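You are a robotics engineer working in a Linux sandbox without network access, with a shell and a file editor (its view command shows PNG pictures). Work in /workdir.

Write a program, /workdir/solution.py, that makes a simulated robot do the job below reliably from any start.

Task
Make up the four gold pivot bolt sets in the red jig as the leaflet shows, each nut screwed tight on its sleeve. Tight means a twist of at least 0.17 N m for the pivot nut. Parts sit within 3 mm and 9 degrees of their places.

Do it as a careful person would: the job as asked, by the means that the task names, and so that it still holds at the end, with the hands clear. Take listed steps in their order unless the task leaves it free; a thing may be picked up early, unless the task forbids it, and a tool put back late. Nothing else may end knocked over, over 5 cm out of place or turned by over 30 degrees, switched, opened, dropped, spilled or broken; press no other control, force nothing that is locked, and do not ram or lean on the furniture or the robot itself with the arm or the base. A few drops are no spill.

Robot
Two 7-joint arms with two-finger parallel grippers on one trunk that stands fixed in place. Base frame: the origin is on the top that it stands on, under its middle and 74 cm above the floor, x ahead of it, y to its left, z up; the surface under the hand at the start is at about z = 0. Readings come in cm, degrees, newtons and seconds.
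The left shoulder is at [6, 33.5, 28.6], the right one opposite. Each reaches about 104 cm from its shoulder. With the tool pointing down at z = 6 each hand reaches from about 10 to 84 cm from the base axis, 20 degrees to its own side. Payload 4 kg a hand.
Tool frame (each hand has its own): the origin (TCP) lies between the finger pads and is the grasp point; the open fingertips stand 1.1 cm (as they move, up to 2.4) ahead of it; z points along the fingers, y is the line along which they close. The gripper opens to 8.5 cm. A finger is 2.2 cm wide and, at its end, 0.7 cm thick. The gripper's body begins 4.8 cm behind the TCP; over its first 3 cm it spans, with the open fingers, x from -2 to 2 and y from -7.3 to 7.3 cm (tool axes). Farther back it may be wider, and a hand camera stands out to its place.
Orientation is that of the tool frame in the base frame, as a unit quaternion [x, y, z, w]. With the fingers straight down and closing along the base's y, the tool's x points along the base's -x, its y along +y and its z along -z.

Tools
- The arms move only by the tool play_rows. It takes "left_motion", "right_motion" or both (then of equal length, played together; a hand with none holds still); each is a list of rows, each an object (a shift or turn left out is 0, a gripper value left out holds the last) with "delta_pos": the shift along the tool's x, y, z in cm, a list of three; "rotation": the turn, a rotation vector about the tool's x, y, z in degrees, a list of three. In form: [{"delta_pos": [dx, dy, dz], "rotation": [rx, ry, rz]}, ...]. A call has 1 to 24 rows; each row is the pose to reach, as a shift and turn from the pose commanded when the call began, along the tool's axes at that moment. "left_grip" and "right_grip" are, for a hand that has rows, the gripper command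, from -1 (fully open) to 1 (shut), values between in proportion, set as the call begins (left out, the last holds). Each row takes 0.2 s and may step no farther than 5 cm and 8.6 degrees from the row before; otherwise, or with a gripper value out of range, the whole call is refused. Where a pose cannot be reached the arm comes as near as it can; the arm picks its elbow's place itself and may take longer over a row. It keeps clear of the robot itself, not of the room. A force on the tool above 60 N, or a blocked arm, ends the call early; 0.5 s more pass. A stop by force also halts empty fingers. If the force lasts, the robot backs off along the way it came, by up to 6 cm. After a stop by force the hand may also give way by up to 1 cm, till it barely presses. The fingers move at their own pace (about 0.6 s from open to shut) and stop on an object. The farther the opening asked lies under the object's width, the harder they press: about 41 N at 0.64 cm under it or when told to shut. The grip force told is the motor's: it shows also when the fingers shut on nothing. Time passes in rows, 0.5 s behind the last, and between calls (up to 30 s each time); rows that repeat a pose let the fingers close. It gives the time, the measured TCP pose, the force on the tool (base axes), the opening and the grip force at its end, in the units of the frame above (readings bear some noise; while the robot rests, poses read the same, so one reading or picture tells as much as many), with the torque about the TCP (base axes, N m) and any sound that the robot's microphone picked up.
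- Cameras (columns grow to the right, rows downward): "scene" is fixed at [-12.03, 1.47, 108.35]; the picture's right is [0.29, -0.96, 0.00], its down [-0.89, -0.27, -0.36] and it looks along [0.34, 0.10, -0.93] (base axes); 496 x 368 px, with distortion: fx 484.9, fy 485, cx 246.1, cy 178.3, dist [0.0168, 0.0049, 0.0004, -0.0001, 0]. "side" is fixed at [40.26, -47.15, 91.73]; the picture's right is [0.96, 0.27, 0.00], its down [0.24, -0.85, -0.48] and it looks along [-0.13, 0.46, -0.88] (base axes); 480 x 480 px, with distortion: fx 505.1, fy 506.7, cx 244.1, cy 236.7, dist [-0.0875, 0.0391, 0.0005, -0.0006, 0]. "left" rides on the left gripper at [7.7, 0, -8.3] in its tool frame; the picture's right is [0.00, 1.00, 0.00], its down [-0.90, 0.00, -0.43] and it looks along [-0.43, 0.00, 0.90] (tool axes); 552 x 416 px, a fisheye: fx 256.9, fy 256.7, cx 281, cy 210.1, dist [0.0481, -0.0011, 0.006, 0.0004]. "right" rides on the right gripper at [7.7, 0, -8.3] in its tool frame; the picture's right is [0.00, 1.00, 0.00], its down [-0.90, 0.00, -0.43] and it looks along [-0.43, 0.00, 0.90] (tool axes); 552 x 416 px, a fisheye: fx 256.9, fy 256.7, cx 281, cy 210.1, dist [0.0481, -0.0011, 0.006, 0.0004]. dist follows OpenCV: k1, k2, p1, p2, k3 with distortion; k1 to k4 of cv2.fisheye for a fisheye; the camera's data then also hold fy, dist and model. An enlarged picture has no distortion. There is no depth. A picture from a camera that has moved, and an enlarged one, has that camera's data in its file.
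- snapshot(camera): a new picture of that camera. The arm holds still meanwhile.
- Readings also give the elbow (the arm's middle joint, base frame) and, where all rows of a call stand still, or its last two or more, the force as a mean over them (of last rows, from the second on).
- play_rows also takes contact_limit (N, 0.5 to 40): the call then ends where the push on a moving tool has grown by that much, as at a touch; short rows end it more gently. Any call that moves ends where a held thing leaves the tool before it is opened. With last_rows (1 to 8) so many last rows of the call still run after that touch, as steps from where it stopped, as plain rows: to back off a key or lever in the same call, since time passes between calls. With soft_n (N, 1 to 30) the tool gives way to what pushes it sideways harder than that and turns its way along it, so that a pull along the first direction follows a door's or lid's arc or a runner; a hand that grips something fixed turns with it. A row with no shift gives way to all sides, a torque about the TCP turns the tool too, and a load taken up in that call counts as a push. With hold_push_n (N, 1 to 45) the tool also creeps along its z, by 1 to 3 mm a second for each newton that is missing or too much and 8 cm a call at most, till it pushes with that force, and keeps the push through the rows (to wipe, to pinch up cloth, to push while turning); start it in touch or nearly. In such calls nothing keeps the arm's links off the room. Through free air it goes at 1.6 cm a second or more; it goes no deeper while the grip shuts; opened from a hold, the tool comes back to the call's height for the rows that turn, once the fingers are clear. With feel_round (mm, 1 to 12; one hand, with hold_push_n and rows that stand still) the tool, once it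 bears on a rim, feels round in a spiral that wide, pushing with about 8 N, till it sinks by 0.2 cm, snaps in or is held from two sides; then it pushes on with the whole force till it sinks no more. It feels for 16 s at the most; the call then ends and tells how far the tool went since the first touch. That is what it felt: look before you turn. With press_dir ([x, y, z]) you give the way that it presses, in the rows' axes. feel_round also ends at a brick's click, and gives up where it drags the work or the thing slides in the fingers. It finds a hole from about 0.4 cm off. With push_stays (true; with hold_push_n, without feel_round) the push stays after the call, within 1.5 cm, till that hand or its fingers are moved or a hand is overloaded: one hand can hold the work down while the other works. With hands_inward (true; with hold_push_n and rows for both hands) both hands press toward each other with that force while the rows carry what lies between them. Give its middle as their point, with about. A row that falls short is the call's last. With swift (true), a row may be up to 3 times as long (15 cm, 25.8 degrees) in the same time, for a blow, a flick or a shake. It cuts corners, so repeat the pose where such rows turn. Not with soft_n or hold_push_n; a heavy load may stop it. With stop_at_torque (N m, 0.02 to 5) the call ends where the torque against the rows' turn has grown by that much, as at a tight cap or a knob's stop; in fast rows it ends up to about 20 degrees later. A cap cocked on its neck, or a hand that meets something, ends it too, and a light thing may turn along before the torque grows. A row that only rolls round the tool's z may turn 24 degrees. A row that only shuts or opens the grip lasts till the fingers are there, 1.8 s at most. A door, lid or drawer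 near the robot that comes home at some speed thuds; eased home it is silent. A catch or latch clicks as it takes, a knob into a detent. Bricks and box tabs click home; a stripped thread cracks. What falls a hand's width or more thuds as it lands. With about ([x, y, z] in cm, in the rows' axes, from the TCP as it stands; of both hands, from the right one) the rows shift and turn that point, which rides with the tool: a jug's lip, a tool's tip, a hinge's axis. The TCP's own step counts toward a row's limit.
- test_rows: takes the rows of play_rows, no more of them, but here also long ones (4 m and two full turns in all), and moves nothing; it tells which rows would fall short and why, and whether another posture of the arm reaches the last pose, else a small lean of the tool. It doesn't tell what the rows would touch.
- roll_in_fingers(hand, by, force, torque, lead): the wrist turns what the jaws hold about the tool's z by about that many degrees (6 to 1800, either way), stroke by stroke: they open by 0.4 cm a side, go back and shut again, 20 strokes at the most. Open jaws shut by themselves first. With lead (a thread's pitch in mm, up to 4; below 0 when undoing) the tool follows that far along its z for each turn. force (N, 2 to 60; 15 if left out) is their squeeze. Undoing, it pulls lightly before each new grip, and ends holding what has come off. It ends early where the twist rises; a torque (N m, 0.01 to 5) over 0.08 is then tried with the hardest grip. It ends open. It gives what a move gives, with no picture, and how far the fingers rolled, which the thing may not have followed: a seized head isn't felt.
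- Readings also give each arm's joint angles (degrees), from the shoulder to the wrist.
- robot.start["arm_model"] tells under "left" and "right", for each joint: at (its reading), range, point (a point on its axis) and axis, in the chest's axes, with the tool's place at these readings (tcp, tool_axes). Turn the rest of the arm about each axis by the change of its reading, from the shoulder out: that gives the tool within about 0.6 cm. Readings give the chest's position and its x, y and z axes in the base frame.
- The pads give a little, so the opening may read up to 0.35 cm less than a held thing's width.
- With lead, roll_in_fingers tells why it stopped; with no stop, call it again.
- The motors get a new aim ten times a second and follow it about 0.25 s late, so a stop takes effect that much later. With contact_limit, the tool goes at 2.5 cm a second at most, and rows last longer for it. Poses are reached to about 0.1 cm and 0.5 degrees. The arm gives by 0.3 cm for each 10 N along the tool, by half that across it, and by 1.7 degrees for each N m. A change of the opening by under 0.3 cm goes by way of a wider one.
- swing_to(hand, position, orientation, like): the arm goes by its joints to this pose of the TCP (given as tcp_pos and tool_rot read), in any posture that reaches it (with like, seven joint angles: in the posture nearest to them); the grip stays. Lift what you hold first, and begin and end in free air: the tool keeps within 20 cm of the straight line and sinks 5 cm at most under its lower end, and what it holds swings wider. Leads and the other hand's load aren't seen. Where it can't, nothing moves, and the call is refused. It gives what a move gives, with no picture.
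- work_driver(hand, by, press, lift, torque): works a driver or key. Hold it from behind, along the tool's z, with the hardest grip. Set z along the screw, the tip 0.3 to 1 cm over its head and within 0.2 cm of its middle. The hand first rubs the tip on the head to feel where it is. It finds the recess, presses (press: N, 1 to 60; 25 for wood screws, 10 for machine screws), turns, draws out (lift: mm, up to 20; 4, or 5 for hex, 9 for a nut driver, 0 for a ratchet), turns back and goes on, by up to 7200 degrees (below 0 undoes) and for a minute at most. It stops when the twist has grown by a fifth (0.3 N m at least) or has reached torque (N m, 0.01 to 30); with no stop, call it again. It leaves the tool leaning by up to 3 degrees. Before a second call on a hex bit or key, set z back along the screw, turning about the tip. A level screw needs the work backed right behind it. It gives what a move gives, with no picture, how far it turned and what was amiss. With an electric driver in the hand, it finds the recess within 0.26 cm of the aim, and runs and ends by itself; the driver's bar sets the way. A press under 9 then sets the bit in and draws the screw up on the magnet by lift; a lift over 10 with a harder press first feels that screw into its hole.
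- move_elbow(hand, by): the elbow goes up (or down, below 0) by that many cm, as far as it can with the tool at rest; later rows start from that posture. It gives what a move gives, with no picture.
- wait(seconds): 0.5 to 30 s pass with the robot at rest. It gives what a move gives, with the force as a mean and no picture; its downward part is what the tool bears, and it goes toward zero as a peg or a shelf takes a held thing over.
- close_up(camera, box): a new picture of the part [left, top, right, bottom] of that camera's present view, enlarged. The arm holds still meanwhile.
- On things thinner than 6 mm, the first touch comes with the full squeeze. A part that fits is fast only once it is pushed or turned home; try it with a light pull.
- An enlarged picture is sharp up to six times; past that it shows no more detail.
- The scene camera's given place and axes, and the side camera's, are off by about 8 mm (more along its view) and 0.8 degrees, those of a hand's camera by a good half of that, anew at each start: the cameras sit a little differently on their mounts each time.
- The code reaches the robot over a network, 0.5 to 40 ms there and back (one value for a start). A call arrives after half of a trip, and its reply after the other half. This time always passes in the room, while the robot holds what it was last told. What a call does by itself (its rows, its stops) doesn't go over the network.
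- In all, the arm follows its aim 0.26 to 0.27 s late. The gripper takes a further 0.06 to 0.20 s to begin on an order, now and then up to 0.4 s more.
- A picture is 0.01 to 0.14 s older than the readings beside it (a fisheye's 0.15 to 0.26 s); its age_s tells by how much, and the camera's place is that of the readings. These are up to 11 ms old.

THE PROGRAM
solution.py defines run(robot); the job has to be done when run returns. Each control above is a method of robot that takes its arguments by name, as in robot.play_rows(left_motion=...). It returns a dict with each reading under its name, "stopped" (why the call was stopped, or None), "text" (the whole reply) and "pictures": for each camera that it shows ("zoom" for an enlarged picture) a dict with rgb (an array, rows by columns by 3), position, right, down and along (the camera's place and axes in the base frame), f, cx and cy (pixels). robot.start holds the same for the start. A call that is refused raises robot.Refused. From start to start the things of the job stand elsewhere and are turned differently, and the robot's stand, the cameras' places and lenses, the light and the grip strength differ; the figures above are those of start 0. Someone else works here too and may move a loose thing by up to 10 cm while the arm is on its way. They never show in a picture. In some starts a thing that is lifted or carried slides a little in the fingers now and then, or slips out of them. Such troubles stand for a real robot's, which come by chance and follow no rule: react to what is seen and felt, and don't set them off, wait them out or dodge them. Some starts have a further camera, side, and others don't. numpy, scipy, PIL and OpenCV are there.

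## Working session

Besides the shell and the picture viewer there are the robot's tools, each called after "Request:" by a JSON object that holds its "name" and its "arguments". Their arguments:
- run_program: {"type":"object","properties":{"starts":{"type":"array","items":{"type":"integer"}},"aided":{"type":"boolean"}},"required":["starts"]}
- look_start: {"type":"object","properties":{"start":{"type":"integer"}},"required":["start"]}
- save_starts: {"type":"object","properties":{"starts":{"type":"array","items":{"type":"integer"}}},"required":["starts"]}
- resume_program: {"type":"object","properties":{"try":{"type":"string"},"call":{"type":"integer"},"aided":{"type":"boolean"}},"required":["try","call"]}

Start 0 reads:
time: 0.0
left_tcp_pos: [43.62, 53.65, 34.27]
left_tool_rot: [0.0, 1.0, 0.0, 0.0]
left_wrist_force: [-0.3, -0.5, 0.2]
left_wrist_torque: [0.01, -0.01, -0.02]
left_gripper_width: 8.5
left_grip_force: 0.0
left_joint angles: [-1.3, 17.9, 39.1, 81.8, -11.2, 84.3, -139.8]
left_elbow: [19.17, 33.95, 68.41]
right_tcp_pos: [37.57, 1.66, 32.02]
right_tool_rot: [0.0, 1.0, 0.0, 0.0]
right_wrist_force: [-1.2, -0.7, -0.8]
right_wrist_torque: [0.0, -0.01, 0.0]
right_gripper_width: 8.5
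right_grip_force: 0.1
right_joint angles: [50.2, 22.0, 4.1, 76.5, -1.6, 81.6, 133.8]
right_elbow: [16.39, -21.24, 67.53]
chest position: [-0.0, 0.01, 28.58]
chest axes: [[1.0, -0.0002, 0.0], [0.0002, 1.0, 0.0], [0.0, 0.0, 1.0]]
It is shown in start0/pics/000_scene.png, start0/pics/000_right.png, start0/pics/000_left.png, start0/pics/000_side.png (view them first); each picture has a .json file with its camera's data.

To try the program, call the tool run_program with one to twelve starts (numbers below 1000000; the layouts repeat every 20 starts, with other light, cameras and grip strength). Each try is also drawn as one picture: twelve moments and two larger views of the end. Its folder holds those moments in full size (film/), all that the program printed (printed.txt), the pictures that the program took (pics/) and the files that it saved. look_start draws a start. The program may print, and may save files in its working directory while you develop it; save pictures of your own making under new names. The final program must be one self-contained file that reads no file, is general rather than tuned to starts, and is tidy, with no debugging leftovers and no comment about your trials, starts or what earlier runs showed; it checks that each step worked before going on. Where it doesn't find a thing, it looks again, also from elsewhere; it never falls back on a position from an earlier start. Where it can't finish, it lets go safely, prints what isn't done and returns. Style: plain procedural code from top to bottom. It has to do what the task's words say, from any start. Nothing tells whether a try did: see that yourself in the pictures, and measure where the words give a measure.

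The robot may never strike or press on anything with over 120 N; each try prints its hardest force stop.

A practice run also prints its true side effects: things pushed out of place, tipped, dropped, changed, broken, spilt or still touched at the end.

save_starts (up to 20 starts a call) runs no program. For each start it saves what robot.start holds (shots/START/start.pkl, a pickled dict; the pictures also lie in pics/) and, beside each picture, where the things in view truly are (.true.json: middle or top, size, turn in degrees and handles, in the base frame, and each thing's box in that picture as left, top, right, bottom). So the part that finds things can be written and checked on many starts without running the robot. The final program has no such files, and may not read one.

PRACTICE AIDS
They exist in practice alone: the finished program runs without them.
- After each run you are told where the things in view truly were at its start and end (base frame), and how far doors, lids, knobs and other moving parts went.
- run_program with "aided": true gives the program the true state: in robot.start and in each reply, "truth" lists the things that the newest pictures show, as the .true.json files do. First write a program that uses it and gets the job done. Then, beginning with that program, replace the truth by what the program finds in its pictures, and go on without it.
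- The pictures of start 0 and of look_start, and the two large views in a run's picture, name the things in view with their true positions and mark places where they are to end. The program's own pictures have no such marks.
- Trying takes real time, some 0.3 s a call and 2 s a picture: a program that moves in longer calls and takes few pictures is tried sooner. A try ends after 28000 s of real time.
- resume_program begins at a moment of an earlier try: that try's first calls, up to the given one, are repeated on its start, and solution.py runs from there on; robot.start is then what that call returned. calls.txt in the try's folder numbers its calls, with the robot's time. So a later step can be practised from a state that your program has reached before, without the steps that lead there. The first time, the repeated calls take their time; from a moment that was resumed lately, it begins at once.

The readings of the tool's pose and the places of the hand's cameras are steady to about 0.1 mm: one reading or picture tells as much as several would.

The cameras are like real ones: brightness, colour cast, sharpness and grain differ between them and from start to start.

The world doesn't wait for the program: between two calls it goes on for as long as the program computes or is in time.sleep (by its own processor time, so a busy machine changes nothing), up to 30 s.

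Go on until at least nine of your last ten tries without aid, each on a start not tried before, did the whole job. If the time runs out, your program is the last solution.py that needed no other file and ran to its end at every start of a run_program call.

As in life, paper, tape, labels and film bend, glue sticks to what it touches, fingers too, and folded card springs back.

```bash
cd /workdir; ls -laR . | head -50; cat start0/pics/*.json
```

```text
.:
total 16
drwxr-xr-x  4 agent agent 4096 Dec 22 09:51 .
drwxr-xr-x 22 root  root  4096 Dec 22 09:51 ..
drwxr-xr-x  2 agent agent 4096 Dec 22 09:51 pics
drwxr-xr-x  3 agent agent 4096 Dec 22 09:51 start0

./pics:
total 8
drwxr-xr-x 2 agent agent 4096 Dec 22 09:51 .
drwxr-xr-x 4 agent agent 4096 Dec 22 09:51 ..

./start0:
total 12
drwxr-xr-x 3 agent agent 4096 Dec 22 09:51 .
drwxr-xr-x 4 agent agent 4096 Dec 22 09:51 ..
drwxr-xr-x 2 agent agent 4096 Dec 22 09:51 pics

./start0/pics:
total 1180
drwxr-xr-x 2 agent agent   4096 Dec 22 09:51 .
drwxr-xr-x 3 agent agent   4096 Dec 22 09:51 ..
-rw-r--r-- 1 agent agent    265 Jan  1  1970 000_left.json
-rw-r--r-- 1 agent agent 287275 Jan  1  1970 000_left.png
-rw-r--r-- 1 agent agent    263 Jan  1  1970 000_right.json
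-rw-r--r-- 1 agent agent 308210 Jan  1  1970 000_right.png
-rw-r--r-- 1 agent agent    274 Jan  1  1970 000_scene.json
-rw-r--r-- 1 agent agent 259060 Jan  1  1970 000_scene.png
-rw-r--r-- 1 agent agent    273 Jan  1  1970 000_side.json
-rw-r--r-- 1 agent agent 318894 Jan  1  1970 000_side.png
{"position": [35.87, 53.66, 42.58], "right": [0.001, 1.0, 0.0011], "down": [0.9024, -0.0014, 0.4309], "along": [0.4309, 0.0004, -0.9024], "f": 256.9, "cx": 281.0, "cy": 210.1, "fy": 256.7, "dist": [0.0481, -0.0011, 0.006, 0.0004], "model": "fisheye", "age_s": 0.21}{"position": [29.9, 1.68, 40.4], "right": [0.0009, 1.0, 0.001], "down": [0.9025, -0.0012, 0.4308], "along": [0.4308, 0.0005, -0.9025], "f": 256.9, "cx": 281.0, "cy": 210.1, "fy": 256.7, "dist": [0.0481, -0.0011, 0.006, 0.0004], "model": "fisheye", "age_s": 0.207}{"position": [-12.03, 1.47, 108.35], "right": [0.2886, -0.9575, 0.0], "down": [-0.8949, -0.2697, -0.3556], "along": [0.3405, 0.1026, -0.9346], "f": 484.9, "cx": 246.1, "cy": 178.3, "fy": 485.0, "dist": [0.0168, 0.0049, 0.0004, -0.0001, 0], "model": "radial", "age_s": 0.083}{"position": [40.26, -47.15, 91.73], "right": [0.9615, 0.2748, 0.0], "down": [0.2418, -0.846, -0.4752], "along": [-0.1306, 0.4569, -0.8799], "f": 505.1, "cx": 244.1, "cy": 236.7, "fy": 506.7, "dist": [-0.0875, 0.0391, 0.0005, -0.0006, 0], "model": "radial", "age_s": 0.075}
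```

View /workdir/start0/pics/000_scene.png

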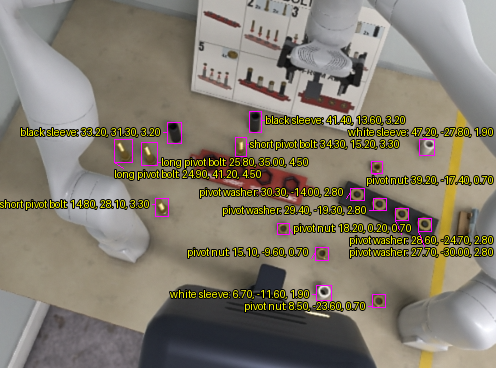

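View /workdir/start0/pics/000_right.png

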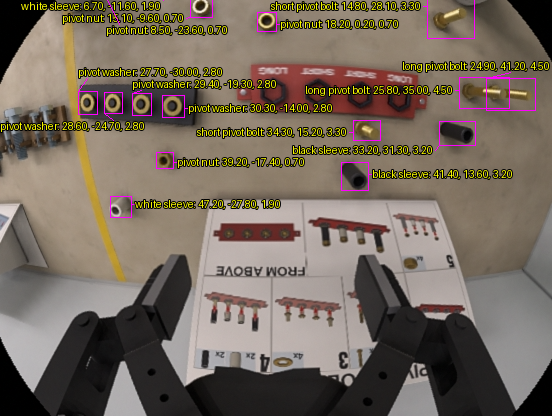

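View /workdir/start0/pics/000_left.png

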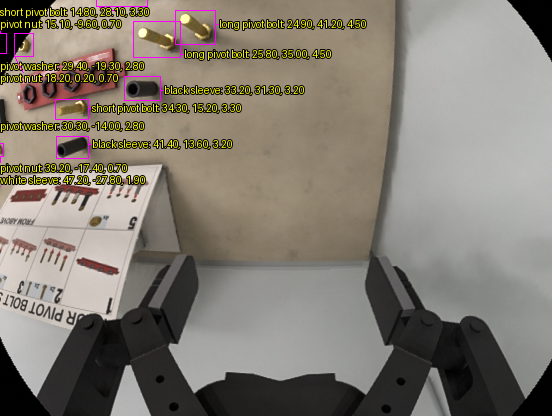

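View /workdir/start0/pics/000_side.png

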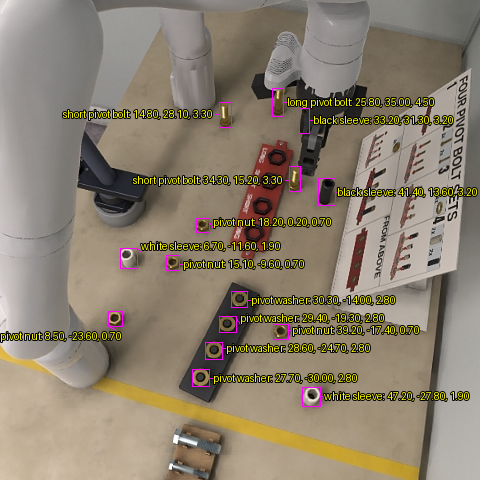

